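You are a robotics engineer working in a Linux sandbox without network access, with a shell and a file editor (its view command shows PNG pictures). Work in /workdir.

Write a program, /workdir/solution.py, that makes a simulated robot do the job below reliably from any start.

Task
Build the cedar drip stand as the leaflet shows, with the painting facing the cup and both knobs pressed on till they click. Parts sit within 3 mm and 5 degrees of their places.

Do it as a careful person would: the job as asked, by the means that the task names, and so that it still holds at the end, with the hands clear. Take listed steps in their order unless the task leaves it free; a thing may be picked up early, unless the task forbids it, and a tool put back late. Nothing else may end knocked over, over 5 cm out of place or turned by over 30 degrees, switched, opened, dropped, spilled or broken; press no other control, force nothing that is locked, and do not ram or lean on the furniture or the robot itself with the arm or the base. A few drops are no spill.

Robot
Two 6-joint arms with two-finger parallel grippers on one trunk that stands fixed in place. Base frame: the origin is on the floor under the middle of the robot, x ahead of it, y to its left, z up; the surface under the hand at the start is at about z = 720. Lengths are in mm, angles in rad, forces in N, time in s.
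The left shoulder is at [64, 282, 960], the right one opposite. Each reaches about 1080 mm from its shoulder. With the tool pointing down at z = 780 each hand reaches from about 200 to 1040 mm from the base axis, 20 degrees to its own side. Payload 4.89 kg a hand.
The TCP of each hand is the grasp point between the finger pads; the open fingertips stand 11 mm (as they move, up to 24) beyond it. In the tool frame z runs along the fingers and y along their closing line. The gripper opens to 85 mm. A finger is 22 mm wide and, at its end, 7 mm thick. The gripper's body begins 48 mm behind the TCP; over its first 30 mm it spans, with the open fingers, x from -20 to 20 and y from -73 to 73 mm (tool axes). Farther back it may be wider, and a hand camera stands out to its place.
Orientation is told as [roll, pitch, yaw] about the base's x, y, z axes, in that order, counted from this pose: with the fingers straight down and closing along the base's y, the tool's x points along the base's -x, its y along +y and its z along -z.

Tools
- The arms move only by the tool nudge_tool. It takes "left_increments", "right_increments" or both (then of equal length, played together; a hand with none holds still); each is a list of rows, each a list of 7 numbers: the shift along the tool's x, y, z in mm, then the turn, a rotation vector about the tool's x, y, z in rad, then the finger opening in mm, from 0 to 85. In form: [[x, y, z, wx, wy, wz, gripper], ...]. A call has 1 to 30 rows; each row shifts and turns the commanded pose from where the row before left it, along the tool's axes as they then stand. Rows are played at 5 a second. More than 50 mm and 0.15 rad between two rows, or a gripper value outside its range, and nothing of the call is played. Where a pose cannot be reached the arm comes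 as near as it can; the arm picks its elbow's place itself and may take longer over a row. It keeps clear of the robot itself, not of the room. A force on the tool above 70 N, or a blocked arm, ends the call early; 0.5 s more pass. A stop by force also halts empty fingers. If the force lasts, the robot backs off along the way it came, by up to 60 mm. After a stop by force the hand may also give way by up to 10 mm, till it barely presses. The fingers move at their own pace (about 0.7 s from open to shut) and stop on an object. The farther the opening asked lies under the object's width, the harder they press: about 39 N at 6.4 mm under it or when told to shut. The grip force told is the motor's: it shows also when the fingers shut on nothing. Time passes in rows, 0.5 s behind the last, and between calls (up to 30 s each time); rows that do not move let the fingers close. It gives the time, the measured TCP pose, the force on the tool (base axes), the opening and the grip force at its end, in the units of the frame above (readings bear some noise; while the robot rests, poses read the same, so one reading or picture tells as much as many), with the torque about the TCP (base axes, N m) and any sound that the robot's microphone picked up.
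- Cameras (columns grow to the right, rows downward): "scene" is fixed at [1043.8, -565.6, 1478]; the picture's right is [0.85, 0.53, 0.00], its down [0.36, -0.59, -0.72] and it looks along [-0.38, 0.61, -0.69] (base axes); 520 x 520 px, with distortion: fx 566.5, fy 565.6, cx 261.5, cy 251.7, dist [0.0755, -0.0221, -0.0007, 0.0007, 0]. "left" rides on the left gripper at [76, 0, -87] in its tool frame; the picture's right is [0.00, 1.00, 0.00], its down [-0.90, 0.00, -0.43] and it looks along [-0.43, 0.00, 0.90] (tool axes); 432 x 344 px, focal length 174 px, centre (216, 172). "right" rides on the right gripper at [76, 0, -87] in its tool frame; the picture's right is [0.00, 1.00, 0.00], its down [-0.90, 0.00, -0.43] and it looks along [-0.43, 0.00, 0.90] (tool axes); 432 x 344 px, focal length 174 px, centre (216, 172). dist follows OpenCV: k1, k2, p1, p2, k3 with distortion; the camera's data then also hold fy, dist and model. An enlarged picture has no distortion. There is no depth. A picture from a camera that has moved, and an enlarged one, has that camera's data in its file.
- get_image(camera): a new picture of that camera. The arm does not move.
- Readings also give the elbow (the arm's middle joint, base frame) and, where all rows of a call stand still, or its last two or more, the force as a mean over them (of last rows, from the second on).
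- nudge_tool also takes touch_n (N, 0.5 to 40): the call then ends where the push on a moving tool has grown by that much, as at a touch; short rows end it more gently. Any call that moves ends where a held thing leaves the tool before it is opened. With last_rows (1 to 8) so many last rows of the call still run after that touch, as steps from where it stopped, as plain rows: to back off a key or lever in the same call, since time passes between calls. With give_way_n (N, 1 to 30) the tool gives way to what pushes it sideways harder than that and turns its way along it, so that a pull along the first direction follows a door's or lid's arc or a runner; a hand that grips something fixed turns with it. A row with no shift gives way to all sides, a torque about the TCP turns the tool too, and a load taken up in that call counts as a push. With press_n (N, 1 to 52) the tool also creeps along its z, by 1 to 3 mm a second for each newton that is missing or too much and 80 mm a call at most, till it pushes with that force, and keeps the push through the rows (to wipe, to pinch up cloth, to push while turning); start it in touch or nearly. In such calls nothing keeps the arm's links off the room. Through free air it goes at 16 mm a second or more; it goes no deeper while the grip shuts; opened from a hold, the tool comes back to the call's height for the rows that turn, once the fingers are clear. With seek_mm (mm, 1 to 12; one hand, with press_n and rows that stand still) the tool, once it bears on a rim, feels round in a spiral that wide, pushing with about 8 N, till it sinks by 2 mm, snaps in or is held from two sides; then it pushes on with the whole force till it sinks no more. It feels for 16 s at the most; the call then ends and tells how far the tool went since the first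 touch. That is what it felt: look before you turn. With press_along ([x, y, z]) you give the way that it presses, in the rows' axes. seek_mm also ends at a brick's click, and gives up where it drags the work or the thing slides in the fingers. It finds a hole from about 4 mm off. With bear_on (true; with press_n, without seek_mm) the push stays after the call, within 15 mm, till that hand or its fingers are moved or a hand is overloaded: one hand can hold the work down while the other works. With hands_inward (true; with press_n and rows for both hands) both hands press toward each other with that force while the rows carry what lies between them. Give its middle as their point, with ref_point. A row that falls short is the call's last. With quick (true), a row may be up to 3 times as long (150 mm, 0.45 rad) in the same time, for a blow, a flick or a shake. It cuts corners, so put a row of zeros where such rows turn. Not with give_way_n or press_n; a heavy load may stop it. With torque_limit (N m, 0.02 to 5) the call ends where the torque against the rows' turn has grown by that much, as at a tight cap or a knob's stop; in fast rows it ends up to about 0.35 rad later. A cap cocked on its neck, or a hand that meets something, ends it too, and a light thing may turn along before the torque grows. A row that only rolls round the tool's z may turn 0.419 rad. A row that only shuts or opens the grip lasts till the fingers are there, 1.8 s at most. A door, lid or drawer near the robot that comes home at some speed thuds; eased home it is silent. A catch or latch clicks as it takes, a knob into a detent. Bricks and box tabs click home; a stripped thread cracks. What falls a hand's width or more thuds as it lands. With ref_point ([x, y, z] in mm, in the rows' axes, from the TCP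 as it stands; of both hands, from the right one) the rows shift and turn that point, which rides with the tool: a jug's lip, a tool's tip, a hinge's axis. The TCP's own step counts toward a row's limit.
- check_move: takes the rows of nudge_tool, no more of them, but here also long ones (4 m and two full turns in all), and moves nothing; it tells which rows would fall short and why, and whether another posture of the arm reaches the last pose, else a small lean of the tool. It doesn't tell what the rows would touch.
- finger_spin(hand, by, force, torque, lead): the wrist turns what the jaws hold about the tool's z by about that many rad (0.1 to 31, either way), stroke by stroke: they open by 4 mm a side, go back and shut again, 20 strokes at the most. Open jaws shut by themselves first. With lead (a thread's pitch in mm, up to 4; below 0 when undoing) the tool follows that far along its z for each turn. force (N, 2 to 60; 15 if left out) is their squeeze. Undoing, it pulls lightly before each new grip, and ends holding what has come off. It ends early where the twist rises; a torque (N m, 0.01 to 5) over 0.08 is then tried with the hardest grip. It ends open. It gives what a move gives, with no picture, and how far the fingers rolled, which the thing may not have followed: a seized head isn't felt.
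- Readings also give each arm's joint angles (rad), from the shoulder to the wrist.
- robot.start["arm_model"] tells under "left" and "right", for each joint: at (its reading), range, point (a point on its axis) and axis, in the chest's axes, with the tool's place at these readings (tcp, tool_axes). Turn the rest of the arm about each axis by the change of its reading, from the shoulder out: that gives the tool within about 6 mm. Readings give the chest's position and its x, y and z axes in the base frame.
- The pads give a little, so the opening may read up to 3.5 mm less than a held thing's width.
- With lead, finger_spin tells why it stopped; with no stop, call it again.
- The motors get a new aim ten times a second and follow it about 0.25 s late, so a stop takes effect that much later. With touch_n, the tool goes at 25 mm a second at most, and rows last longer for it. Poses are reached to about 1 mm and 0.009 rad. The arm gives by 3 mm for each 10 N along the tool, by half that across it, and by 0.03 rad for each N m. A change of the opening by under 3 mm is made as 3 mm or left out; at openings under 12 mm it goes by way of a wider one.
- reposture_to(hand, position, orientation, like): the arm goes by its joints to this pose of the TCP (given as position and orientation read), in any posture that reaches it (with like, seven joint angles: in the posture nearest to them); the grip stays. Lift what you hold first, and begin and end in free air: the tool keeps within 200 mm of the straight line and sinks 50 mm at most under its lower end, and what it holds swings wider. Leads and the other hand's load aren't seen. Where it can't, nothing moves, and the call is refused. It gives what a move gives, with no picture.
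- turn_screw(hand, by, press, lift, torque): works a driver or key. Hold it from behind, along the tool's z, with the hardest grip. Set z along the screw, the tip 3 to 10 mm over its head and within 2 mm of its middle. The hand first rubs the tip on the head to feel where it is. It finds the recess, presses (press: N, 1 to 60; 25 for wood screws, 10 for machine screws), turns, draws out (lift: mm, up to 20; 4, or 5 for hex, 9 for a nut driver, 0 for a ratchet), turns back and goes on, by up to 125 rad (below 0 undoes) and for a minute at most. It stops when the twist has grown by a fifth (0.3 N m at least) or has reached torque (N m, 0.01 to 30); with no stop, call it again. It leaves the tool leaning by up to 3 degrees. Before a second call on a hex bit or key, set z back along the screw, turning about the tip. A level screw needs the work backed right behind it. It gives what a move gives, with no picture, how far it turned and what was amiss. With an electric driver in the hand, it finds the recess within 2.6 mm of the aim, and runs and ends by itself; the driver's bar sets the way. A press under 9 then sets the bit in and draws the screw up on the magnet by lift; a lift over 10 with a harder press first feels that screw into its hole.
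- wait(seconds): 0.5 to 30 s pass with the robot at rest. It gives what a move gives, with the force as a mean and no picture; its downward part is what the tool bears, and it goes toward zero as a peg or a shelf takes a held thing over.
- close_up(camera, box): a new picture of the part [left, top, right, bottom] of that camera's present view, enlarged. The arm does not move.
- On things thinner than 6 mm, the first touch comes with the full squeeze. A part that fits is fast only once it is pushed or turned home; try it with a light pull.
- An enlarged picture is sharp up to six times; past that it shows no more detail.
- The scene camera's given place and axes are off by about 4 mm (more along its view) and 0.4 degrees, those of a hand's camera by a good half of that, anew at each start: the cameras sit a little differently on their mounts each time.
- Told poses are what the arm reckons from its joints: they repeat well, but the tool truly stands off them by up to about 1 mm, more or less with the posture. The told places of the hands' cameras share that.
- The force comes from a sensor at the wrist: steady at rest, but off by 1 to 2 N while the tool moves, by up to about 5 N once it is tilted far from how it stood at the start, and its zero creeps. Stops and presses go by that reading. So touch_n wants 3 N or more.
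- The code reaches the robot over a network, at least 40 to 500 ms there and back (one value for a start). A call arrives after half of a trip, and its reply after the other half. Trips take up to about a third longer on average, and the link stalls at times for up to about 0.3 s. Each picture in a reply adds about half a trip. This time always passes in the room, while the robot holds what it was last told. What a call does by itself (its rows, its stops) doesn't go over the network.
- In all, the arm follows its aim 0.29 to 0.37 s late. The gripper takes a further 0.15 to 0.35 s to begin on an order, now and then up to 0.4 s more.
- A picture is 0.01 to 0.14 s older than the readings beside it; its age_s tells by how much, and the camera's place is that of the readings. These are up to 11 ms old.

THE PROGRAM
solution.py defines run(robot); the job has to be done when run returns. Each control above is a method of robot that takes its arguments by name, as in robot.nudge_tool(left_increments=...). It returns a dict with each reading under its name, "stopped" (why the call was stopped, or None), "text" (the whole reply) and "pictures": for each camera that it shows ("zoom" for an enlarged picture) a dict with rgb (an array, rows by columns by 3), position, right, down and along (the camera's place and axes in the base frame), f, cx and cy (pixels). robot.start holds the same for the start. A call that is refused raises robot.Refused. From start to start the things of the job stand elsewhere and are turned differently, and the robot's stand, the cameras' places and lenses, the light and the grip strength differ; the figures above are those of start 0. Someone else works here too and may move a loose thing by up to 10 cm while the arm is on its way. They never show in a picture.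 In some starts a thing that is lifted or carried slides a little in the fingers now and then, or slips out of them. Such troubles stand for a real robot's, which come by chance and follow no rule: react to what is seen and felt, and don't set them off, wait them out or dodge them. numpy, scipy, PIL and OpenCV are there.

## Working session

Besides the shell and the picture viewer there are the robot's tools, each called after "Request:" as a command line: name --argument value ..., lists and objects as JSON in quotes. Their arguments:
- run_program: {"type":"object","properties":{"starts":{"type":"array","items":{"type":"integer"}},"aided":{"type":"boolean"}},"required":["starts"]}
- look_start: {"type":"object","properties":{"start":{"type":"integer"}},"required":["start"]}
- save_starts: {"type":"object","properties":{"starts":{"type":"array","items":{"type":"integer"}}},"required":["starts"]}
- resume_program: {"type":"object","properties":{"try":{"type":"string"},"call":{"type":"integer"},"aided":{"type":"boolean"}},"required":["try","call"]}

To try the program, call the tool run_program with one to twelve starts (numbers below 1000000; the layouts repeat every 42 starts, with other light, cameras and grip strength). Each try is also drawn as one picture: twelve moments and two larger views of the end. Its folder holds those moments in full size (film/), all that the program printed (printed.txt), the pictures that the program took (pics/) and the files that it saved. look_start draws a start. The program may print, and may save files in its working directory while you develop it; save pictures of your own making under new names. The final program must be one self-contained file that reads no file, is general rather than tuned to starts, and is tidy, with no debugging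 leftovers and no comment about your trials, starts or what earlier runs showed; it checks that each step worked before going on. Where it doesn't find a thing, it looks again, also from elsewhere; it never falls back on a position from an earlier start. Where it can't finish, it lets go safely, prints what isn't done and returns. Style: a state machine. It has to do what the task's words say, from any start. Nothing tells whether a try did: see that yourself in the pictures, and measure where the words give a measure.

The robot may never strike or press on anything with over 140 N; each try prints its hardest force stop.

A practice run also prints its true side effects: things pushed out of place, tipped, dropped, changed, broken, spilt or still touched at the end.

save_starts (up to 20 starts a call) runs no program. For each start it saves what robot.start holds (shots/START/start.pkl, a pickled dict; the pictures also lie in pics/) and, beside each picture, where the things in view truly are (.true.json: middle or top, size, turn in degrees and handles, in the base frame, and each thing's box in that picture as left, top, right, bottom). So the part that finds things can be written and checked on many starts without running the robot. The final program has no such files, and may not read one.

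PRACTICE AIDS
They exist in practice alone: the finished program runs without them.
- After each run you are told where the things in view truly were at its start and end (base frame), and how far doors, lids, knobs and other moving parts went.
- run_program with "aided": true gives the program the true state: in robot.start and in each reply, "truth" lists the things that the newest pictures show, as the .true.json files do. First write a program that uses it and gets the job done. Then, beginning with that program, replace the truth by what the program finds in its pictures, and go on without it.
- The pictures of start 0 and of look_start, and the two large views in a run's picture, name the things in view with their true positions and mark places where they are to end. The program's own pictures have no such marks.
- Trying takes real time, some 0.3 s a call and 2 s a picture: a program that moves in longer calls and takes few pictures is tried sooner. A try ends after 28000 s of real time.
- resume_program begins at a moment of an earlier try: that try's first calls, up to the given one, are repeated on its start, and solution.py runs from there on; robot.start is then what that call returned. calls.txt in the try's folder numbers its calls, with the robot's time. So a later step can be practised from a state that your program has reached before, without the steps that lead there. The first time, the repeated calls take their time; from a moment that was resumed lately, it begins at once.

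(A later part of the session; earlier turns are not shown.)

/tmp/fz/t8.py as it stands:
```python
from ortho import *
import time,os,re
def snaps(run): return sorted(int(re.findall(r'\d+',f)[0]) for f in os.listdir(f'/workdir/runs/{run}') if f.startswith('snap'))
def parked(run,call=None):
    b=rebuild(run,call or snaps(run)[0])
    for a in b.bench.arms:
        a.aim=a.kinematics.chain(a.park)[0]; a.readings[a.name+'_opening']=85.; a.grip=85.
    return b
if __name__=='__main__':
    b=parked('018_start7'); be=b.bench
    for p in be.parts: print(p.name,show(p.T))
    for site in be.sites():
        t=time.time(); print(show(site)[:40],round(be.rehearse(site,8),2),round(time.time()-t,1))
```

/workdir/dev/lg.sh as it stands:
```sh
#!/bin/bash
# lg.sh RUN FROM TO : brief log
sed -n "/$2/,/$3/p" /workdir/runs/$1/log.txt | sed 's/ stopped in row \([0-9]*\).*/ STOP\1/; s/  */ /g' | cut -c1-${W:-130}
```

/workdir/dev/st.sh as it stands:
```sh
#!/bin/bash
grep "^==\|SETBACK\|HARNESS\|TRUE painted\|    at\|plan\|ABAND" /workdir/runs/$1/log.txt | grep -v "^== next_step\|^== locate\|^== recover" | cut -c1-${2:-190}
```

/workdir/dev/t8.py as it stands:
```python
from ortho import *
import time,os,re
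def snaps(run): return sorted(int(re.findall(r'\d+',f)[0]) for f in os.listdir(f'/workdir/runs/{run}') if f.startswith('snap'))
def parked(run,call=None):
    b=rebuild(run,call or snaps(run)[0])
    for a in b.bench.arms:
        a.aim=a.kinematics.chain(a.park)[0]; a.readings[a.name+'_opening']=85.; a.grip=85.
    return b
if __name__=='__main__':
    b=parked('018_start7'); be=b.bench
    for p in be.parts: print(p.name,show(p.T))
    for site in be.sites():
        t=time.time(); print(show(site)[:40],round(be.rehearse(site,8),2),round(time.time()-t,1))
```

Request:
run_program --starts '[69,109,31,32,33,34,35,36]'

```text
start 69: the program ran to its end; ended at 1636 s after 510 calls; force stops 0; side effects: none; picture: runs/036_start69/film.png
truly, at the start (base frame, mm): cedar stand base middle [887.0, 49.0, 732.0], turned 92.0 degrees; grooved post middle [845.0, -292.0, 756.0], turned 90.0 degrees; grooved post middle [845.0, -229.0, 756.0], turned 90.0 degrees; painted panel middle [775.0, -140.0, 788.0], turned 180.0 degrees; little blue cup middle [616.0, 472.0, 749.0], turned 101.0 degrees; cedar top board middle [905.0, 280.0, 747.0], turned 90.0 degrees; new coffee sock middle [745.0, 241.0, 786.0], turned 180.0 degrees; dark knob middle [898.0, -190.0, 740.0], turned -170.0 degrees; dark knob middle [1004.0, -214.0, 735.0], turned -8.0 degrees; white collecting cup middle [535.0, -445.0, 745.0], turned 90.0 degrees; drip stand leaflet middle [584.0, 35.0, 853.0], turned 90.0 degrees; post board middle [835.0, -210.0, 735.0], turned 90.0 degrees; sock board middle [835.0, 280.0, 769.0], turned 90.0 degrees
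truly, at the end (base frame, mm): cedar stand base middle [797.0, 36.0, 732.0], turned -165.0 degrees; grooved post middle [742.0, 1.0, 824.0], turned 15.0 degrees; grooved post middle [862.0, 33.0, 824.0], turned -165.0 degrees; painted panel middle [803.0, 18.0, 800.0], turned -165.0 degrees; little blue cup middle [791.0, 60.0, 769.0], turned -155.0 degrees; cedar top board middle [797.0, 36.0, 907.0], turned -165.0 degrees; new coffee sock middle [745.0, 241.0, 786.0], turned 180.0 degrees; dark knob middle [862.0, 33.0, 930.0], turned -101.0 degrees; dark knob middle [1004.0, -214.0, 735.0], turned -8.0 degrees
truly, parts that move: corn mill crank turns from 0 (shut) to 360 (open) degrees: -0 at the start, -0 to -0 on the way, -0 at the end
setback with the second knob: it is no longer where it was
setback with the second knob: it is no longer where it was
setback with the second knob: no grasp is found for it
setback with the second knob: no grasp is found for it
setback with the second knob: no grasp is found for it
setback with the second knob: no grasp is found for it
setback with the second knob: no grasp is found for it
setback with the second knob: no grasp is found for it
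setback with the second knob: no grasp is found for it
not done: second knob, sock

start 109: the program ran to its end; ended at 1160 s after 416 calls; force stops 0; side effects: none; picture: runs/036_start109/film.png
truly, at the start (base frame, mm): cedar stand base middle [813.0, 94.0, 732.0], turned -12.0 degrees; grooved post middle [845.0, -242.0, 756.0], turned 90.0 degrees; grooved post middle [845.0, -179.0, 756.0], turned 90.0 degrees; painted panel middle [775.0, -90.0, 788.0], turned 180.0 degrees; little blue cup middle [602.0, 383.0, 749.0], turned 139.0 degrees; cedar top board middle [905.0, 330.0, 747.0], turned 90.0 degrees; new coffee sock middle [745.0, 291.0, 786.0], turned 180.0 degrees; dark knob middle [814.0, -58.0, 740.0], turned -12.0 degrees; dark knob middle [1000.0, 14.0, 732.0], turned -9.0 degrees; drip stand leaflet middle [584.0, 85.0, 853.0], turned 90.0 degrees; post board middle [835.0, -160.0, 735.0], turned 90.0 degrees; sock board middle [835.0, 330.0, 769.0], turned 90.0 degrees; white collecting cup middle [535.0, -395.0, 745.0], turned 90.0 degrees
truly, at the end (base frame, mm): cedar stand base middle [783.0, 85.0, 732.0], turned -179.0 degrees; grooved post middle [722.0, 64.0, 825.0], turned 0.0 degrees; grooved post middle [846.0, 66.0, 825.0], turned -179.0 degrees; painted panel middle [784.0, 64.0, 800.0], turned -179.0 degrees; little blue cup middle [784.0, 109.0, 769.0], turned -131.0 degrees; cedar top board middle [783.0, 85.0, 907.0], turned -179.0 degrees; new coffee sock middle [783.0, 135.0, 882.0], turned -179.0 degrees; dark knob middle [846.0, 66.0, 930.0], turned -97.0 degrees; dark knob middle [722.0, 64.0, 930.0], turned 76.0 degrees
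the drip stand is built

start 31: the program ran to its end; ended at 1211 s after 434 calls; force stops 0; side effects: none; picture: runs/036_start31/film.png
truly, at the start (base frame, mm): cedar stand base middle [816.0, -9.0, 732.0], turned 78.0 degrees; grooved post middle [795.0, -342.0, 756.0], turned 90.0 degrees; grooved post middle [795.0, -279.0, 756.0], turned 90.0 degrees; painted panel middle [725.0, -190.0, 788.0], turned 180.0 degrees; little blue cup middle [800.0, 394.0, 749.0], turned 155.0 degrees; cedar top board middle [855.0, 230.0, 747.0], turned 90.0 degrees; new coffee sock middle [695.0, 191.0, 786.0], turned 180.0 degrees; dark knob middle [840.0, -190.0, 744.0], turned 90.0 degrees; dark knob middle [985.0, -142.0, 732.0], turned 39.0 degrees; drip stand leaflet middle [534.0, -15.0, 853.0], turned 90.0 degrees; sock board middle [785.0, 230.0, 769.0], turned 90.0 degrees; post board middle [785.0, -260.0, 735.0], turned 90.0 degrees; white collecting cup middle [485.0, -495.0, 745.0], turned 90.0 degrees
truly, at the end (base frame, mm): cedar stand base middle [755.0, -15.0, 732.0], turned -143.0 degrees; grooved post middle [816.0, 6.0, 825.0], turned -143.0 degrees; grooved post middle [717.0, -68.0, 825.0], turned 37.0 degrees; painted panel middle [767.0, -31.0, 800.0], turned -143.0 degrees; little blue cup middle [741.0, 5.0, 769.0], turned -78.0 degrees; cedar top board middle [755.0, -15.0, 907.0], turned -143.0 degrees; new coffee sock middle [726.0, 26.0, 882.0], turned -143.0 degrees; dark knob middle [717.0, -68.0, 930.0], turned 37.0 degrees; dark knob middle [816.0, 6.0, 930.0], turned -167.0 degrees
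truly, parts that move: corn mill crank turns from 0 (shut) to 360 (open) degrees: -0 at the start, -0 to -0 on the way, -0 at the end
setback with the base: the fingers do not meet its top face
the drip stand is built

start 32: the program ran to its end; ended at 926 s after 369 calls; force stops 0; side effects: none; picture: runs/036_start32/film.png
truly, at the start (base frame, mm): cedar stand base middle [686.0, -9.0, 732.0], turned -31.0 degrees; grooved post middle [696.0, -342.0, 756.0], turned 90.0 degrees; grooved post middle [696.0, -279.0, 756.0], turned 90.0 degrees; painted panel middle [625.0, -190.0, 788.0], turned 180.0 degrees; little blue cup middle [690.0, 419.0, 749.0], turned -22.0 degrees; cedar top board middle [755.0, 230.0, 747.0], turned 90.0 degrees; new coffee sock middle [595.0, 191.0, 786.0], turned 180.0 degrees; dark knob middle [740.0, -190.0, 744.0], turned 90.0 degrees; dark knob middle [574.0, -235.0, 740.0], turned 147.0 degrees; sock board middle [685.0, 230.0, 769.0], turned 90.0 degrees; drip stand leaflet middle [434.0, -15.0, 853.0], turned 90.0 degrees; post board middle [685.0, -260.0, 735.0], turned 90.0 degrees
truly, at the end (base frame, mm): cedar stand base middle [633.0, -15.0, 732.0], turned -180.0 degrees; grooved post middle [571.0, -35.0, 825.0], turned 0.0 degrees; grooved post middle [695.0, -34.0, 825.0], turned -179.0 degrees; painted panel middle [633.0, -36.0, 800.0], turned -180.0 degrees; little blue cup middle [634.0, 11.0, 769.0], turned -54.0 degrees; cedar top board middle [633.0, -15.0, 907.0], turned -180.0 degrees; new coffee sock middle [632.0, 33.0, 882.0], turned -180.0 degrees; dark knob middle [571.0, -35.0, 930.0], turned 46.0 degrees; dark knob middle [695.0, -34.0, 930.0], turned 157.0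 degrees
truly, parts that move: corn mill crank turns from 0 (shut) to 360 (open) degrees: -0 at the start, -0 to -0 on the way, -0 at the end
the drip stand is built

start 33: the program ran to its end; ended at 1060 s after 385 calls; force stops 0; side effects: none; picture: runs/036_start33/film.png
truly, at the start (base frame, mm): cedar stand base middle [700.0, -66.0, 732.0], turned -172.0 degrees; grooved post middle [695.0, -392.0, 756.0], turned 90.0 degrees; grooved post middle [695.0, -329.0, 756.0], turned 90.0 degrees; painted panel middle [625.0, -240.0, 788.0], turned 180.0 degrees; little blue cup middle [495.0, 243.0, 749.0], turned -72.0 degrees; cedar top board middle [755.0, 180.0, 747.0], turned 90.0 degrees; new coffee sock middle [595.0, 141.0, 786.0], turned 180.0 degrees; dark knob middle [660.0, -206.0, 740.0], turned -32.0 degrees; dark knob middle [874.0, -130.0, 732.0], turned 86.0 degrees; sock board middle [685.0, 180.0, 769.0], turned 90.0 degrees; post board middle [685.0, -310.0, 735.0], turned 90.0 degrees; drip stand leaflet middle [434.0, -65.0, 853.0], turned 90.0 degrees
truly, at the end (base frame, mm): cedar stand base middle [654.0, -64.0, 732.0], turned -134.0 degrees; grooved post middle [711.0, -34.0, 825.0], turned -134.0 degrees; grooved post middle [625.0, -123.0, 825.0], turned 46.0 degrees; painted panel middle [668.0, -78.0, 800.0], turned -134.0 degrees; little blue cup middle [636.0, -47.0, 769.0], turned 63.0 degrees; cedar top board middle [653.0, -64.0, 907.0], turned -134.0 degrees; new coffee sock middle [617.0, -30.0, 882.0], turned -134.0 degrees; dark knob middle [625.0, -123.0, 930.0], turned -105.0 degrees; dark knob middle [711.0, -34.0, 930.0], turned -81.0 degrees
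truly, parts that move: corn mill crank turns from 0 (shut) to 360 (open) degrees: -0 at the start, -0 to -0 on the way, -0 at the end
the drip stand is built

start 34: the program ran to its end; ended at 743 s after 243 calls; force stops 0; side effects: none; picture: runs/036_start34/film.png
truly, at the start (base frame, mm): cedar stand base middle [842.0, 54.0, 732.0], turned 87.0 degrees; grooved post middle [864.0, -257.0, 756.0], turned 91.0 degrees; grooved post middle [863.0, -194.0, 756.0], turned 91.0 degrees; painted panel middle [790.0, -107.0, 788.0], turned -179.0 degrees; little blue cup middle [718.0, 389.0, 757.0], turned 5.0 degrees; cedar top board middle [911.0, 316.0, 747.0], turned 91.0 degrees; new coffee sock middle [752.0, 273.0, 786.0], turned -179.0 degrees; dark knob middle [905.0, -104.0, 744.0], turned 91.0 degrees; dark knob middle [956.0, 12.0, 732.0], turned 71.0 degrees; white collecting cup middle [535.0, -395.0, 745.0], turned 90.0 degrees; drip stand leaflet middle [595.0, 64.0, 853.0], turned 91.0 degrees; post board middle [852.0, -176.0, 735.0], turned 91.0 degrees; sock board middle [841.0, 314.0, 769.0], turned 91.0 degrees
truly, at the end (base frame, mm): cedar stand base middle [915.0, 53.0, 732.0], turned 87.0 degrees; grooved post middle [864.0, -257.0, 756.0], turned 91.0 degrees; grooved post middle [863.0, -194.0, 756.0], turned 91.0 degrees; painted panel middle [790.0, -107.0, 788.0], turned -179.0 degrees; little blue cup middle [718.0, 389.0, 757.0], turned 5.0 degrees; cedar top board middle [911.0, 316.0, 747.0], turned 91.0 degrees; new coffee sock middle [752.0, 273.0, 786.0], turned -179.0 degrees; dark knob middle [905.0, -104.0, 744.0], turned 91.0 degrees; dark knob middle [636.0, -232.0, 732.0], turned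 3.0 degrees
truly, parts that move: mailer left inner wall turns from 90 (shut) to 0 (open) degrees: 0 at the start, 0 to 0 on the way, 0 at the end; mailer right back ear turns from 90 (shut) to 0 (open) degrees: 0 at the start, 0 to 0 on the way, 0 at the end
setback with the base: the fingers do not shut on it as they should
setback with the base: no grasp is found for it
setback with the base: no grasp is found for it
setback with the base: no grasp is found for it
setback with the base: no grasp is found for it
setback with the base: no grasp is found for it
setback with the base: no grasp is found for it
setback with the base: no grasp is found for it
setback with the base: no grasp is found for it
not done: base, first post, second post, panel, cup, top board, first knob, second knob, sock

start 35: the program ran to its end; ended at 739 s after 234 calls; force stops 0; side effects: none; picture: runs/036_start35/film.png
truly, at the start (base frame, mm): cedar stand base middle [844.0, -22.0, 732.0], turned 101.0 degrees; grooved post middle [880.0, -353.0, 756.0], turned 92.0 degrees; grooved post middle [878.0, -290.0, 756.0], turned 92.0 degrees; painted panel middle [805.0, -203.0, 788.0], turned -178.0 degrees; little blue cup middle [740.0, 300.0, 757.0], turned -134.0 degrees; cedar top board middle [922.0, 220.0, 747.0], turned 92.0 degrees; new coffee sock middle [763.0, 177.0, 786.0], turned -178.0 degrees; dark knob middle [905.0, -198.0, 740.0], turned 119.0 degrees; dark knob middle [775.0, -249.0, 740.0], turned 148.0 degrees; drip stand leaflet middle [608.0, -34.0, 853.0], turned 92.0 degrees; sock board middle [852.0, 218.0, 769.0], turned 92.0 degrees; white collecting cup middle [535.0, -495.0, 745.0], turned 90.0 degrees; post board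 middle [867.0, -271.0, 735.0], turned 92.0 degrees
truly, at the end (base frame, mm): cedar stand base middle [907.0, -21.0, 732.0], turned 101.0 degrees; grooved post middle [880.0, -353.0, 756.0], turned 92.0 degrees; grooved post middle [878.0, -290.0, 756.0], turned 92.0 degrees; painted panel middle [805.0, -203.0, 788.0], turned -178.0 degrees; little blue cup middle [740.0, 300.0, 757.0], turned -134.0 degrees; cedar top board middle [922.0, 220.0, 747.0], turned 92.0 degrees; new coffee sock middle [763.0, 177.0, 786.0], turned -178.0 degrees; dark knob middle [905.0, -198.0, 740.0], turned 119.0 degrees; dark knob middle [775.0, -249.0, 740.0], turned 148.0 degrees
truly, parts that move: mailer left inner wall turns from 90 (shut) to 0 (open) degrees: 0 at the start, 0 to 0 on the way, 0 at the end; corn mill crank turns from 0 (shut) to 360 (open) degrees: -0 at the start, -0 to -0 on the way, -0 at the end; mailer right inner wall turns from 90 (shut) to 0 (open) degrees: 0 at the start, 0 to 0 on the way, 0 at the end
setback with the base: the fingers do not shut on it as they should
setback with the base: no grasp is found for it
setback with the base: no grasp is found for it
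setback with the base: no grasp is found for it
setback with the base: no grasp is found for it
setback with the base: no grasp is found for it
setback with the base: no grasp is found for it
setback with the base: no grasp is found for it
setback with the base: no grasp is found for it
not done: base, first post, second post, panel, cup, top board, first knob, second knob, sock

start 36: the program ran to its end; ended at 1710 s after 584 calls; force stops 0; side effects: none; picture: runs/036_start36/film.png
truly, at the start (base frame, mm): cedar stand base middle [726.0, -119.0, 732.0], turned -2.0 degrees; grooved post middle [763.0, -440.0, 756.0], turned 91.0 degrees; grooved post middle [762.0, -377.0, 756.0], turned 91.0 degrees; painted panel middle [690.0, -290.0, 788.0], turned -179.0 degrees; little blue cup middle [560.0, 156.0, 749.0], turned 152.0 degrees; cedar top board middle [814.0, 132.0, 747.0], turned 91.0 degrees; new coffee sock middle [655.0, 91.0, 786.0], turned -179.0 degrees; dark knob middle [779.0, -278.0, 740.0], turned 137.0 degrees; dark knob middle [879.0, -138.0, 732.0], turned -25.0 degrees; drip stand leaflet middle [497.0, -117.0, 853.0], turned 91.0 degrees; post board middle [752.0, -359.0, 735.0], turned 91.0 degrees; sock board middle [745.0, 131.0, 769.0], turned 91.0 degrees; white collecting cup middle [435.0, -595.0, 745.0], turned 90.0 degrees
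truly, at the end (base frame, mm): cedar stand base middle [717.0, -122.0, 732.0], turned -144.0 degrees; grooved post middle [1004.0, -127.0, 732.0], turned -151.0 degrees; grooved post middle [683.0, -171.0, 825.0], turned 36.0 degrees; painted panel middle [730.0, -128.0, 800.0], turned -136.0 degrees; little blue cup middle [704.0, -102.0, 769.0], turned 157.0 degrees; cedar top board middle [726.0, -116.0, 901.0], turned 36.0 degrees; new coffee sock middle [651.0, 90.0, 786.0], turned -175.0 degrees; dark knob middle [776.0, -281.0, 740.0], turned -150.0 degrees; dark knob middle [640.0, 181.0, 744.0], turned -2.0 degrees
truly, parts that move: corn mill crank turns from 0 (shut) to 360 (open) degrees: -0 at the start, -0 to -0 on the way, -0 at the end
setback with the first post: the right arm was stopped on its way: stopped in row 6 (right hand): the held thing left the tool; the commanded pose is now the measured one
setback with the panel: the right arm was stopped on its way: stopped in row 9 (right hand): the held thing left the tool; the commanded pose is now the measured one
setback with the top board: the stand is not where it was
setback with the top board: the stand is not where it was
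setback with the top board: the stand is not where it was
setback with the top board: the stand is not where it was
setback with the top board: the other hand cannot take it over
setback with the top board: it does not sit in its place
setback with the second post: no grasp is found for it
setback with the second post: it is no longer where it was
setback with the second post: the right arm was stopped on its way: stopped in row 7 (right hand): the held thing left the tool; the commanded pose is now the measured one
not done: second post, top board, first knob, second knob, sock
```

```bash
cd /workdir/dev; ./st.sh 036_start34 200 | head -24; ./st.sh 036_start35 200 | head -9; echo; W=200 ./lg.sh 036_start35 30 48 | head -50
```

```text
== start [] call 0 cpu 1
    at [942.1  21.5 730.2] yaw 56.2 z [ 0.83 -0.55  0.11]
== choose_way [first knob] call 44 cpu 155
    plan right cost 11.09 final False mating False grasp [-4. 19. 16.] z [ 0.5  -0.87 -0.  ] x [-0.87 -0.5   0.  ] goal [ 636.  -216.   731.2] yaw -2.3 z [ 0.   -1.    0.07]
== grasp [first knob] call 44 cpu 158
== lift [first knob] call 50 cpu 158
== carry [first knob] call 52 cpu 158
== set_down [first knob] call 53 cpu 159
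== release [first knob] call 56 cpu 160
    at [842.5  54.9 740.1] yaw 87.0 z [0. 0. 1.]
== choose_way [base] call 63 cpu 166
    plan left cost 0.07 final True mating False grasp [  0. -24.  20.] z [ 0.  0. -1.] x [-1.  0.  0.] goal [793.2  68.2 740. ] yaw 179.9 z [0. 0. 1.]
== grasp [base] call 63 cpu 166
!! SETBACK the fingers do not shut on it as they should
    at [915.1  53.9 740.9] yaw 86.9 z [ 0.01 -0.    1.  ]
== choose_way [base] call 95 cpu 204
!! SETBACK no grasp is found for it
    at [914.4  53.5 740.6] yaw 87.0 z [-0. -0.  1.]
== choose_way [base] call 116 cpu 220
!! SETBACK no grasp is found for it
    at [915.3  54.3 739.8] yaw 87.0 z [ 0.01 -0.    1.  ]
== choose_way [base] call 137 cpu 231
!! SETBACK no grasp is found for it
    at [914.4  52.8 739.1] yaw 86.9 z [0. 0. 1.]
== start [] call 0 cpu 1
    at [843.6 -22.5 740.4] yaw 101.4 z [-0. -0.  1.]
== choose_way [base] call 54 cpu 138
    plan right cost 0.34 final True mating False grasp [  0. -24.  20.] z [ 0.  0. -1.] x [ 1. -0.  0.] goal [814.6 -28.3 740. ] yaw -169.8 z [0. 0. 1.]
== grasp [base] call 54 cpu 138
!! SETBACK the fingers do not shut on it as they should
    at [906.7 -21.  739.9] yaw 100.7 z [0.01 0.   1.  ]
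== choose_way [base] call 85 cpu 171
!! SETBACK no grasp is found for it

 11 t=17.9 nudge l n=16 p=[ 800.3 330.1 1073.9] F=[-1. 0.1 -0.1] o=85.2 
 13 t=20.4 nudge l n=8 p=[ 740.1 61.1 1074.6] F=[-0.6 -0.1 0.5] o=85.2 
 15 t=25.4 nudge l n=20 p=[ 450.5 525.1 1189.3] F=[ 0.1 0.2 -0.4] o=85.2 
 16 t=27.5 nudge r n=7 p=[ 570.4 -419.3 1074.9] F=[ 0.5 -0.2 0.3] o=85.2 
 20 t=32.1 nudge r n=16 p=[ 800.6 -329.8 1075.2] F=[ 0.6 -0.6 0.4] o=85.2 
 22 t=34.6 nudge r n=8 p=[ 739.2 -60.2 1074.7] F=[ 0.6 -0.6 0.1] o=85.2 
 24 t=39.5 nudge r n=20 p=[ 449.4 -526.1 1189. ] F=[0.8 0. 0. ] o=85.2 
 25 t=58.2 nudge l n=16 p=[721.2 309.8 854.5] F=[ 0.4 1.3 -2.7] o=85.2 
 27 t=63.7 nudge l n=19 p=[769.6 257.9 841.1] F=[-1.8 -0.2 1.1] o=85.2 
 fit#1 cup views 2 share 0.92 n 492 moved [ 4.51 -0.62 6.75] [-0.2 -0.2 0. ] 4.0s
 29 t=74.4 nudge l n=25 p=[ 450.9 525.7 1190.5] F=[-0.1 -0.1 -0.4] o=85.2 
 30 t=81.4 nudge r n=28 p=[ 933.6 -225.1 829.1] F=[ 1.2 -0.4 0.2] o=85.2 
 32 t=85.8 nudge r n=16 p=[ 929.3 -149.8 821. ] F=[-0.4 1.5 0.4] o=85.2 
 fit#2 knob views 2 share 0.93 n 322 moved [-3.09 1.67 7.51] [81.27 29.02 14.78] 4.4s
 34 t=97.8 nudge r n=30 p=[ 450. -525.7 1190.2] F=[ 0.6 -0.5 0.1] o=85.2 
 35 t=105.9 nudge l n=30 p=[1031.6 427.8 956.2] F=[ 1.4 1.4 -1.4] o=85.2 
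 36 t=107.0 nudge l n=2 p=[1037.8 427.5 888.4] F=[ 1.1 1.3 -0.7] o=85.2 
 38 t=114.9 nudge l n=30 p=[1031.6 458.1 871.7] F=[1. 1.3 0.6] o=85.2 
 39 t=117.2 nudge l n=7 p=[1025.2 460.4 817.6] F=[1. 1. 0.1] o=85.2 
 fit#3 knob views 2 share 0.37 n 225 moved [-16.88 3.27 20.48] [ 60.94 -81.8 -61.09] 4.2s
 42 t=130.3 nudge l n=30 p=[ 943.6 467.2 1091.8] F=[ 1.5 1.5 -1.2] o=85.2 
 43 t=135.6 nudge l n=23 p=[909.5 445. 897.7] F=[ 1.2 1.1 -2.3] o=85.2 
 fit#4 knob views 2 share 0.33 n 226 moved [-6.01 11.66 5.25] [93.64 2.74 -4.27] 4.2s
 45 t=146.8 nudge l n=30 p=[ 393.8 485.9 1223.6] F=[-0.4 -0.3 -0.6] o=85.2 
 56 t=205.3 nudge r n=30 p=[845.7 -0.2 827.9] F=[ 0.9 0. -0.2] o=72.4 
 57 t=207.6 nudge r n=8 p=[866.8 -17.7 815.7] F=[ 0.6 -0.1 0.3] o=72.4 
 fit#8 base views 1 share 0.98 n 314 moved [-0.37 -0.27 -0.62] [0.09 0.23 0.03] 0.0s
 59 t=213.9 nudge r n=26 {'touch_n': 3.0} p=[866.8 -17.7 759.4] F=[ 0.8 -0.4 0.7] o=72.4 STOP26
 60 t=214.8 nudge r n=1 p=[867. -17.9 762.5] F=[ 1.1 -0.6 -0.2] o=72.4 
 61 t=216.3 nudge r n=1 p=[867. -17.5 763.7] F=[ 1.2 -0.9 2.6] o=53.6 
!! SETBACK the fingers do not shut on it as they should
== recover [base] call 61 cpu 138
 62 t=217.6 nudge r n=1 p=[866.3 -17.9 762.1] F=[ 0.7 -0.2 0.2] o=72.4 
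 63 t=219.7 nudge r n=7 p=[866.6 -17.9 814.5] F=[ 0.5 -0.3 -0.7] o=72.4 
 64 t=220.6 nudge l n=1 p=[ 449.7 524.4 1189.4] F=[ 0.1 0.4 -0.7] o=85.2 
 65 t=227.4 nudge r n=30 p=[ 449.4 -525. 1189.5] F=[ 1.4 -0.6 0. ] o=72.4 
 66 t=228.7 nudge r n=1 p=[ 449.7 -525.4 1188.7] F=[ 0.9 -0.5 0.2] o=85.2 
 67 t=231.4 nudge l n=10 p=[ 603.7 360.2 1074.2] F=[-0.2 0.2 -0.2] o=85.2 
 69 t=236.3 nudge l n=20 p=[ 833.4 270.3 1075.9] F=[-1.1 0. -0.2] o=85.2 
 71 t=241.9 nudge l n=23 p=[ 451. 525.1 1191. ] F=[-0.2 0.5 -0.4] o=85.2 
 72 t=244.6 nudge r n=9 p=[ 603.9 -479.1 1074.2] F=[ 1. -1.1 -0.6] o=85.2 
 74 t=249.1 nudge r n=18 p=[ 833.5 -389.1 1074.5] F=[ 1.2 -0.3 -0.1] o=85.2 
 76 t=251.3 nudge r n=7 p=[ 773.8 -119.1 1075.1] F=[ 1.4 -0.8 -0.2] o=85.2 
 78 t=256.5 nudge r n=21 p=[ 450.1 -525.2 1189.5] F=[ 0.8 -0.1 -0.7] o=85.2 
== next_step [base] call 78 cpu 142
== locate [base] call 78 cpu 148
 84 t=306.3 nudge r n=19 p=[807.5 88.2 877.7] F=[-0.3 2.2 -0.3] o=85.2 
 fit#12 base views 2 share 0.77 n 940 moved [ 0.33 -0.06 0.17] [ 0.7 0.04 -0.02] 0.5s
 fit#13 base views 2 share 0.77 n 940 moved [ 0.33 -0.06 0.17] [ 0.7 0.04 -0.01] 1.0s
 at [906.7 -21. 739.9] yaw 100.7 z [0.01 0. 1. ]
```

```bash
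cat /tmp/f0.txt | grep -c ok; grep -v " ok " /tmp/f0.txt | cut -c1-220; pgrep -f fuzz.py
```

```text
37
12064
12066
```

```bash
cd /workdir/dev && pkill -f fuzz.py; ./st.sh 036_start69 190 | sed -n '/second knob/,$p' | head -24; grep -n -B4 "no longer" ../runs/036_start69/log.txt | cut -c1-150; echo; grep -B8 "do not meet" ../runs/036_start31/log.txt | cut -c1-150;  ./st.sh 036_start31 150 | head -8
```

```text
== choose_way [second knob] call 332 cpu 258
    plan right cost 0.93 final True mating True grasp [ 0.  0. 32.] z [ 0.  0. -1.] x [ 0.26 -0.97  0.  ] goal [742.2  -0.8 914. ] yaw -0.4 z [0. 0. 1.]
== grasp [second knob] call 332 cpu 258
!! SETBACK it is no longer where it was
    at [1007.4 -213.6  727.5] yaw -79.1 z [-0.45 -0.09  0.89]
== choose_way [second knob] call 357 cpu 265
    plan right cost 1.05 final True mating True grasp [ 0.  0. 32.] z [ 0.  0. -1.] x [-0. -1. -0.] goal [742.2  -0.8 914. ] yaw -165.4 z [0. 0. 1.]
== grasp [second knob] call 357 cpu 265
!! SETBACK it is no longer where it was
    at [ 997.2 -215.4  750.2] yaw 180.0 z [ 0.26 -0.02 -0.96]
== choose_way [second knob] call 382 cpu 272
!! SETBACK no grasp is found for it
    at [ 997.4 -215.5  749.9] yaw 180.0 z [ 0.4   0.06 -0.91]
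== choose_way [second knob] call 403 cpu 309
!! SETBACK no grasp is found for it
    at [ 997.6 -215.3  750.2] yaw 180.0 z [ 0.4   0.07 -0.91]
== choose_way [second knob] call 424 cpu 339
!! SETBACK no grasp is found for it
    at [ 997.3 -216.   750.2] yaw 180.0 z [ 0.4   0.06 -0.92]
== choose_way [second knob] call 446 cpu 372
!! SETBACK no grasp is found for it
    at [ 997.  -215.4  749.3] yaw 180.0 z [ 0.4   0.07 -0.91]
== choose_way [second knob] call 466 cpu 402
!! SETBACK no grasp is found for it
547-== grasp [second knob] call 332 cpu 258
548-  333 t=966.1 nudge r n=1  p=[ 942.7 -187.5  822.6] F=[-1.4  1.6 -0.2] o=36.4  
549-  334 t=971.3 nudge r n=21  p=[ 966.  -198.7  802.2] F=[-1.3  0.3 -0.7] o=36.4  
550-   fit#180 knob views 1 share 0.54 n 93 moved [-0.35  0.2   0.13] [ 0.01 -0.    0.  ] 0.0s
551:!! SETBACK it is no longer where it was
--
577-== grasp [second knob] call 357 cpu 265
578-  358 t=1035.4 nudge r n=1  p=[ 951.1 -234.5  829.6] F=[-2.1  0.4 -0.3] o=36.7  
579-  359 t=1041.8 nudge r n=27  p=[ 969.4 -221.2  805.6] F=[-2.4  0.2 -0.7] o=36.7  
580-   fit#186 knob views 1 share 0.53 n 93 moved [0.25 0.02 0.04] [ 0.01 -0.01  0.  ] 0.0s
581:!! SETBACK it is no longer where it was

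== choose_way [base] call 49 cpu 103
    plan left cost 0.15 final True mating False grasp [  0. -24.  20.] z [ 0.  0. -1.] x [-1.  0.  0.] goal [755.2 -14.4 740. ] yaw -142.8 z [0. 0. 1.
== grasp [base] call 49 cpu 103
  50 t=195.9 nudge r n=28  p=[ 450.6 -525.1 1189.8] F=[ 0.1  0.6 -0.4] o=85.0  
  51 t=197.4 nudge l n=1  p=[ 450.   525.4 1190.6] F=[0.2 0.5 0.5] o=72.4  
  52 t=204.2 nudge l n=29  p=[838.6 -14.5 814.1] F=[0.6 0.  0.3] o=72.4  
   fit#7 base views 1 share 0.95 n 315 moved [ 0.67 -0.79  1.22] [0.09 0.07 0.04] 0.0s
  54 t=210.7 nudge l n=26 {'touch_n': 3.0} p=[838.8 -14.2 759.9] F=[0.4 0.  0.7] o=72.4 stopped in row 25 (left hand): the force on the tool changed b
!! SETBACK the fingers do not meet its top face
== start [] call 0 cpu 1
    at [815.7  -9.4 739.3] yaw 77.6 z [ 0. -0.  1.]
== choose_way [base] call 49 cpu 103
    plan left cost 0.15 final True mating False grasp [  0. -24.  20.] z [ 0.  0. -1.] x [-1.  0.  0.] goal [755.2 -14.4 740. ] yaw -142.8 z [0. 0. 1.
== grasp [base] call 49 cpu 103
!! SETBACK the fingers do not meet its top face
    at [768.8 -30.4 739.6] yaw 75.4 z [ 0. -0.  1.]
== choose_way [base] call 77 cpu 118
```

```bash
cd /workdir/dev && ./st.sh 036_start36 170 | grep -v "^== lift\|^== release\|^== grasp\|^== insert" | head -90
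```

```text
== start [] call 0 cpu 1
    at [ 889.1 -125.3  730.1] yaw -39.9 z [-0.64 -0.76  0.12]
== choose_way [first knob] call 40 cpu 70
    plan left cost 6.98 final False mating False grasp [ 0. 14. 30.] z [-0.   -0.77 -0.64] x [-0.   -0.64  0.77] goal [636. 176. 728.] yaw -75.0 z [0. 0. 1.]
== carry [first knob] call 49 cpu 75
== set_down [first knob] call 50 cpu 76
    at [ 725.9 -118.1  740. ] yaw -1.7 z [-0. -0.  1.]
== choose_way [base] call 60 cpu 85
    plan left cost 0.00 final True mating False grasp [  0. -24.  20.] z [ 0.  0. -1.] x [-1.  0.  0.] goal [ 719.6 -115.6  740. ] yaw -140.1 z [0. 0. 1.]
== carry [base] call 69 cpu 86
== set_down [base] call 70 cpu 86
== check [base] call 75 cpu 87
    at [ 847.4 -375.8  755.8] yaw 90.8 z [-1.   -0.01  0.  ]
== choose_way [first post] call 84 cpu 99
    plan right cost 1.45 final True mating True grasp [ -0. -20. 113.] z [ 0.    0.94 -0.34] x [0.   0.34 0.94] goal [ 685.8 -169.7  740. ] yaw 40.0 z [0. 0. 1.]
== carry [first post] call 91 cpu 100
!! SETBACK the right arm was stopped on its way: stopped in row 6 (right hand): the held thing left the tool; the commanded pose is now the measured one
    at [ 838.3 -372.1  754.9] yaw 91.6 z [-1.   -0.03  0.  ]
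== choose_way [first post] call 113 cpu 137
    plan right cost 1.81 final True mating True grasp [ -0. -20. 113.] z [ 0.    0.94 -0.34] x [0.   0.34 0.94] goal [ 685.8 -169.7  740. ] yaw 40.0 z [0. 0. 1.]
== carry [first post] call 120 cpu 138
== align [first post] call 122 cpu 138
== check [first post] call 138 cpu 148
    at [ 847.8 -439.9  755.5] yaw 90.6 z [-1.   -0.01  0.  ]
== choose_way [second post] call 145 cpu 159
    plan right cost -0.01 final True mating True grasp [ -0. -10. 116.] z [ 0.    0.72 -0.69] x [-0.   -0.69 -0.72] goal [781.7 -90.2 740. ] yaw -140.2 z [0. 0. 1.]
== carry [second post] call 153 cpu 160
== align [second post] call 155 cpu 160
== check [second post] call 169 cpu 165
    at [ 690.3 -289.8  728.4] yaw -179.2 z [-0.  0.  1.]
== choose_way [panel] call 175 cpu 175
    plan right cost 0.00 final True mating True grasp [  0.   0. 120.] z [ 0.  0. -1.] x [ 1. -0.  0.] goal [ 731.1 -130.9  740. ] yaw -140.3 z [0. 0. 1.]
== carry [panel] call 182 cpu 176
!! SETBACK the right arm was stopped on its way: stopped in row 9 (right hand): the held thing left the tool; the commanded pose is now the measured one
    at [ 668.  -245.3  729. ] yaw -171.0 z [-0.06  0.38  0.93]
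== choose_way [panel] call 204 cpu 200
    plan right cost 1.84 final True mating True grasp [ 16.   0. 120.] z [-0.17  0.   -0.98] x [ 0.98  0.   -0.17] goal [ 731.1 -130.9  740. ] yaw -140.3 z [0. 0. 1.]
== carry [panel] call 212 cpu 201
== align [panel] call 213 cpu 202
== check [panel] call 237 cpu 209
    at [560.2 155.6 721.2] yaw -0.0 z [-0.01  0.    1.  ]
== choose_way [cup] call 272 cpu 224
    plan left cost 0.23 final True mating True grasp [-1.  1. 58.] z [ 0.13 -0.22 -0.97] x [ 0.48 -0.84  0.26] goal [706.9 -96.4 740. ] yaw 10.2 z [0. 0. 1.]
== carry [cup] call 279 cpu 225
== align [cup] call 280 cpu 225
== check [cup] call 293 cpu 231
    at [814.5 133.2 740.3] yaw 90.8 z [ 0.   -0.01  1.  ]
== choose_way [top board] call 299 cpu 233
    plan right cost 0.40 final True mating True grasp [ 0. 39. 17.] z [ 0.  0. -1.] x [-1.  0.  0.] goal [ 721.9 -114.5  900. ] yaw -139.8 z [0. 0. 1.]
== carry [top board] call 308 cpu 234
== align [top board] call 310 cpu 234
!! SETBACK the stand is not where it was
== carry [top board] call 345 cpu 242
== align [top board] call 346 cpu 242
!! SETBACK the stand is not where it was
== carry [top board] call 362 cpu 245
== align [top board] call 362 cpu 245
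!! SETBACK the stand is not where it was
== carry [top board] call 375 cpu 251
== hold_out [top board] call 376 cpu 251
    plan left cost 4.00 final False mating False grasp [ -5. -68.   7.] z [0.5  0.87 0.  ] x [ 0.87 -0.5   0.  ] goal [ 919.8 -108.6  935. ] yaw -137.9 z [-0.18 -0.68  0.
== carry [top board] call 389 cpu 260
== hold_out [top board] call 390 cpu 260
    plan right cost 0.00 final True mating True grasp [ 0. 39. 17.] z [ 0.  0. -1.] x [-1.  0.  0.] goal [ 723.6 -116.7  900. ] yaw -139.7 z [0. 0. 1.]
== carry [top board] call 406 cpu 263
== align [top board] call 407 cpu 263
!! SETBACK the stand is not where it was
== carry [top board] call 423 cpu 275
== hold_out [top board] call 424 cpu 275
    plan left cost 4.00 final False mating False grasp [ -5. -68.   7.] z [0.5  0.87 0.  ] x [-0.87  0.5   0.  ] goal [ 924.6 -109.8  940. ] yaw 120.0 z [-0.87 -0.5   0. 
== carry [top board] call 437 cpu 283
== hold_out [top board] call 439 cpu 283
!! SETBACK the other hand cannot take it over
== carry [top board] call 452 cpu 286
== hold_out [top board] call 453 cpu 286
    plan right cost 0.80 final True mating True grasp [ 3. 38. 15.] z [-0.41  0.   -0.91] x [ 0.91 -0.   -0.41] goal [ 717.5 -123.5  900. ] yaw -144.1 z [0. 0. 1.]
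== carry [top board] call 466 cpu 289
== align [top board] call 467 cpu 289
== check [top board] call 481 cpu 292
!! SETBACK it does not sit in its place
    at [783.8 -56.5 750.2] yaw -106.3 z [0.5  0.86 0.03]
== choose_way [second post] call 513 cpu 310
!! SETBACK no grasp is found for it
    at [788.4 -56.1 744.7] yaw -125.8 z [0.51 0.86 0.03]
== choose_way [second post] call 534 cpu 430
    plan left cost 0.71 final False mating False grasp [ 19.   0. 115.] z [-0.82  0.   -0.57] x [ 0.57  0.   -0.82] goal [ 980.2 -100.6  884. ] yaw 89.3 z [-0.73 -0.15  0
!! SETBACK it is no longer where it was
    at [783.6 -55.5 751.5] yaw -97.6 z [0.51 0.86 0.03]
== choose_way [second post] call 560 cpu 449
    plan left cost 0.61 final False mating False grasp [ 12.   0. 113.] z [-0.94  0.   -0.34] x [ 0.34  0.   -0.94] goal [907.6 -94.4 858.6] yaw 120.0 z [ 0.13 -0.22  0.9
```

View /workdir/runs/036_start36/film.png

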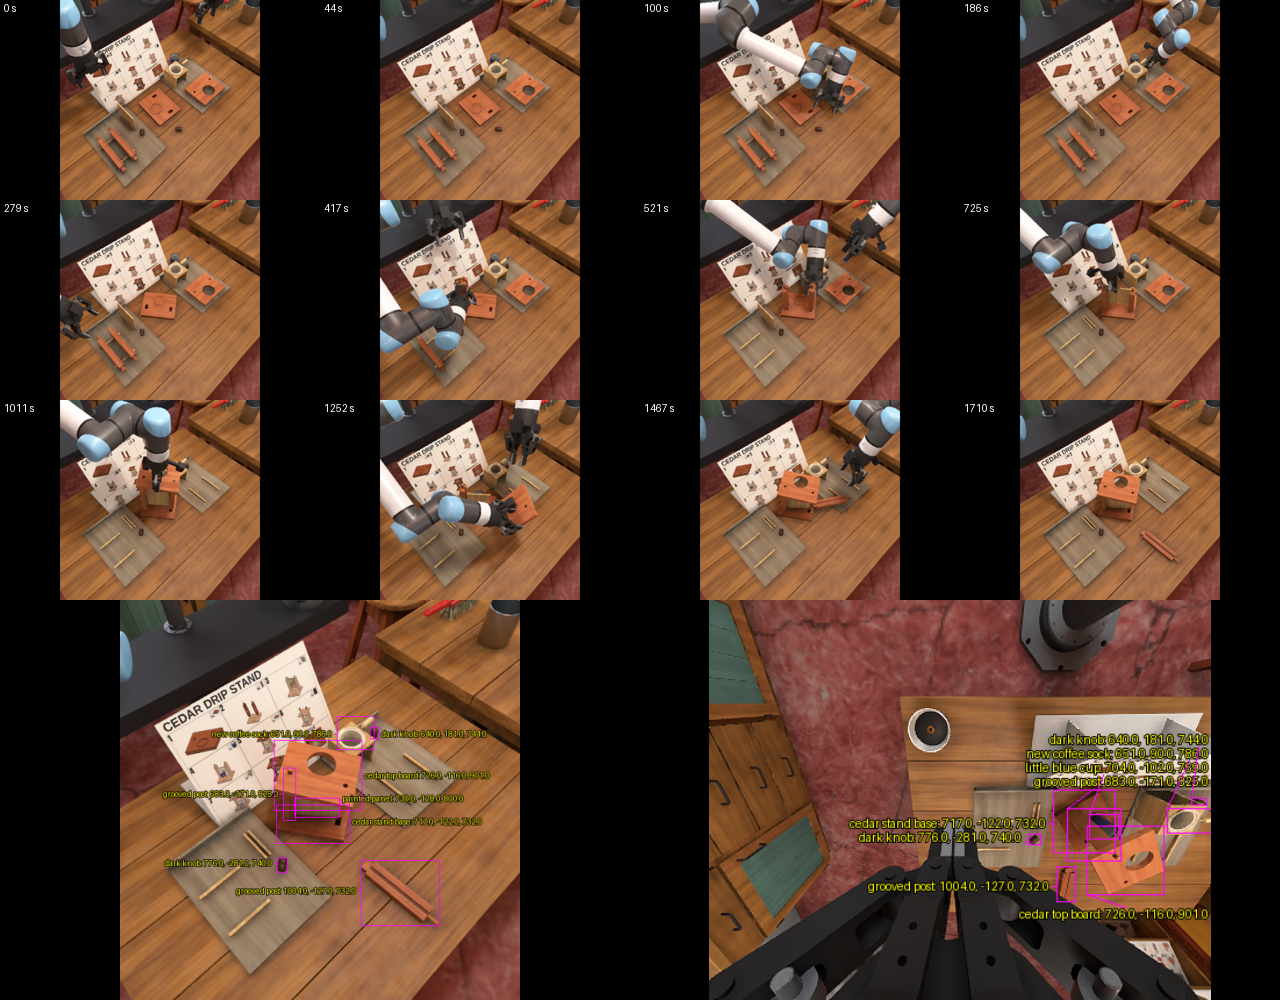

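```bash
cd /workdir/dev && W=170 ./lg.sh 036_start36 306 378 | grep -v "^ *[0-9]* t=.*n=1 p" | head -80
```

```text
== lift [top board] call 306 cpu 234
 307 t=914.7 nudge r n=3 p=[775.1 133.2 793.1] F=[-0.5 -0.6 -1.8] o=61.1 
 fit#127 top views 1 share 1.00 n 140 moved [-1. -0.98 -1.47] [-0.11 0.36 0.01] 0.0s
 fit#128 top views 1 share 1.00 n 140 moved [-1. -0.97 -1.61] [-0.18 0.45 0.01] 0.2s
== carry [top board] call 308 cpu 234
 309 t=922.5 nudge r n=30 p=[756.2 -82.5 998. ] F=[-0.9 -0.4 -1.7] o=60.8 
 310 t=925.4 nudge r n=10 p=[ 745.9 -144.1 981.5] F=[-0.4 -0.8 -1.7] o=60.8 
== align [top board] call 310 cpu 234
 312 t=933.1 nudge l n=26 p=[ 654.4 61.2 1062.9] F=[1.4 0.5 2.7] o=73.0 
 314 t=938.0 nudge l n=15 p=[ 535.8 -82.1 1062.3] F=[ 2.8 -3.2 2.1] o=73.0 
 fit#129 stand views 1 share 0.59 n 627 moved [2.58 1.75 0.13] [-0.02 -0.03 -1.3 ] 0.1s
 fit#130 stand views 1 share 0.62 n 546 moved [0.84 2.77 0.19] [-0.01 0.13 0.09] 0.1s
 fit#131 post views 2 share 0.59 n 652 moved [-0.03 0.03 -0.02] [ 0.02 -0.07 -0.06] 0.1s
 fit#132 post views 2 share 0.64 n 522 moved [-0.18 -0.02 0.05] [-0.1 0.05 0.11] 0.1s
 fit#133 top views 2 share 0.84 n 850 moved [ 1.01 2.06 -2.66] [ 0.37 -0.06 -0.11] 0.1s
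 fit#134 top views 2 share 0.84 n 850 moved [ 1.02 2.16 -2.68] [ 0.38 -0.06 -0.13] 0.7s
 317 t=943.1 nudge r n=7 {'touch_n': 5.0} p=[ 747.4 -145.9 956.1] F=[-0.4 -1. -1.5] o=60.8 
 DEV short 35.3
 320 t=952.0 nudge l n=30 p=[ 571. -5.5 1204.4] F=[-0.3 1. 0.4] o=73.0 
 321 t=958.5 nudge l n=28 p=[779.4 19.7 942.4] F=[-1.2 1.9 0.4] o=73.0 
 fit#135 stand views 1 share 0.72 n 156 moved [-0.7 -0.08 0.02] [-0.01 0.01 0.01] 0.1s
 fit#136 stand views 1 share 0.59 n 197 moved [ 1.64 -3.5 -0.06] [-0.03 0.05 -0.37] 0.1s
 fit#137 post views 2 share 0.64 n 180 moved [ 0. 0.07 -0.2 ] [0. 0.08 0.04] 0.1s
 fit#138 post views 2 share 0.55 n 208 moved [-0.03 -0.07 0.01] [-0.05 0.04 -0.01] 0.1s
 fit#139 top views 2 share 0.72 n 519 moved [-3.08 1.52 -1.29] [-0.36 0.58 0.92] 0.1s
 fit#140 top views 2 share 0.72 n 520 moved [-3.15 1.54 -1.32] [-0.37 0.61 0.98] 0.5s
 fit#141 top views 2 share 0.70 n 517 moved [-0.32 -0.39 0.37] [ 0. 0.14 -0.17] 0.1s
== insert [top board] call 322 cpu 240
 329 t=968.3 nudge r n=14 {'touch_n': 6.0} p=[ 748.4 -145.9 942.8] F=[ 0.1 -0.9 0.8] o=60.8 STOP6
 DEV short 22.8
 330 t=970.0 nudge r n=12 {'touch_n': 10.0} p=[ 748.5 -145.3 942.5] F=[ 0.7 -1. 0.2] o=60.8 STOP5
 DEV short 22.5
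 331 t=971.9 nudge r n=11 {'touch_n': 15.0} p=[ 748.5 -145.8 941.3] F=[ 0.5 -0.5 -1.5] o=61.1 STOP5
 DEV short 21.4
 332 t=973.7 nudge r n=4 p=[ 748.4 -145.9 955.5] F=[ 1.1 -0.1 -3.9] o=61.1 
 335 t=982.8 nudge l n=30 p=[ 531.2 -11. 1221.5] F=[ 1.8 -2.3 2. ] o=73.0 
 336 t=986.7 nudge l n=15 p=[ 577.8 -68.7 1033.6] F=[ 2.5 -2.8 2.5] o=73.0 
 fit#142 stand views 1 share 0.15 n 236 moved [ 0.25 -3.52 -0.06] [-0.03 0.01 -0.35] 0.1s
 fit#143 stand views 1 share 0.19 n 409 moved [-1.34 -2.1 -0.03] [-0.03 0.08 -0.1 ] 0.1s
!! SETBACK the stand is not where it was
== recover [top board] call 337 cpu 242
 338 t=988.9 nudge r n=4 p=[ 747.4 -146. 983.8] F=[ 0.4 -1.6 -3.6] o=61.1 
 339 t=995.3 nudge l n=27 p=[ 450.8 524.6 1189.2] F=[ 0. 0.1 -0.1] o=73.0 
 341 t=999.5 nudge l n=9 p=[ 608.7 381.9 1074.6] F=[-0.3 0.1 -0.5] o=84.8 
 343 t=1004.8 nudge l n=20 p=[ 838.5 292. 1075.2] F=[-0.7 0.2 -0.7] o=84.8 
 345 t=1010.9 nudge l n=24 p=[ 450. 524.7 1190.5] F=[ 0.2 -0.1 -0.2] o=84.8 
 fit#144 base views 2 share 0.68 n 555 moved [ 2.62 -1.77 0.06] [ 0.02 -0.08 -0.66] 0.1s
 fit#145 post views 2 share 0.56 n 26 moved [-0.57 -0.14 0.47] [-0. 0.02 0. ] 0.1s
 fit#146 post views 2 share 0.38 n 313 moved [4.65 2.01 4.85] [ 0.11 -0.17 0.05] 0.1s
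== carry [top board] call 345 cpu 242
== align [top board] call 346 cpu 242
 348 t=1019.5 nudge l n=25 p=[ 783.7 59.4 1061.2] F=[-1. 2.2 0.6] o=84.8 
 350 t=1027.7 nudge l n=30 p=[ 545.6 -24.8 1170. ] F=[ 1.9 -0.7 2.2] o=84.8 
 351 t=1031.4 nudge l n=14 p=[ 542.8 -49.5 1054.4] F=[ 2.4 -1.5 2.8] o=84.8 
 fit#147 stand views 1 share 0.19 n 637 moved [-5.46 -6.98 -0.13] [ 0.02 0.07 -0.91] 0.1s
 fit#148 stand views 1 share 0.36 n 580 moved [ 2.17 -2.69 0.12] [-0.07 -0.12 0.65] 0.1s
!! SETBACK the stand is not where it was
== recover [top board] call 352 cpu 245
 354 t=1039.0 nudge l n=25 p=[ 449.7 524.7 1190.1] F=[ 0.2 -0.2 -0.3] o=85.1 
 356 t=1042.7 nudge l n=8 p=[ 537.1 390.7 1074.5] F=[-0.9 -0.2 -0.3] o=84.8 
 358 t=1046.7 nudge l n=14 p=[ 767.3 301.1 1074.4] F=[-0.7 0.3 -0.2] o=84.8 
 360 t=1049.6 nudge l n=8 p=[ 707.6 30. 1074.3] F=[-0.2 0.1 -0.5] o=84.8 
 362 t=1054.9 nudge l n=20 p=[ 448.9 525. 1189.9] F=[0. 0. 0.3] o=84.8 
 fit#149 base views 3 share 0.70 n 715 moved [ 2.64 -1.02 -0.08] [ 0.07 -0.06 -0.55] 0.1s
 fit#150 post views 3 share 0.41 n 235 moved [-4.46 1.79 0.92] [-0.01 0. 0.03] 0.1s
 fit#151 post views 3 share 0.35 n 420 moved [2.43 4.49 2.83] [ 0.18 -0.07 -0.01] 0.1s
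== carry [top board] call 362 cpu 245
== align [top board] call 362 cpu 245
 364 t=1060.8 nudge l n=15 p=[ 695. 25.2 1110.6] F=[0.6 1.3 2. ] o=84.8 
 366 t=1068.9 nudge l n=29 p=[ 554.9 -45.8 1102.5] F=[ 2.7 -3.8 1.6] o=84.8 
 fit#152 stand views 1 share 0.18 n 439 moved [ 2.77 -6.83 -0.02] [ 0.02 0.05 -1.54] 0.1s
 fit#153 stand views 1 share 0.31 n 437 moved [ 7.51 -0.48 -0.09] [ 0. -0.02 -1.17] 0.1s
!! SETBACK the stand is not where it was
== recover [top board] call 367 cpu 248
 369 t=1077.1 nudge l n=28 p=[ 448.7 525.1 1189.6] F=[0. 0.1 0.1] o=85.1 
 371 t=1081.8 nudge l n=13 p=[ 617.4 402.9 1074.8] F=[-0.2 -0.3 -0.1] o=84.8 
 373 t=1088.1 nudge l n=25 p=[ 848.3 312.8 1074.9] F=[-0.9 0.2 -0.5] o=84.8 
 375 t=1094.4 nudge l n=25 p=[ 450. 524.4 1189.7] F=[-0.1 0. 0.2] o=84.8 
 fit#154 base views 2 share 0.70 n 533 moved [ 2.37 -2.45 -0.01] [ 0.03 -0.06 -0.67] 0.1s
 fit#155 post views 2 share 0.00 n 0 moved [ 0. 0. -0.] [0. 0. 0.] 0.0s
```

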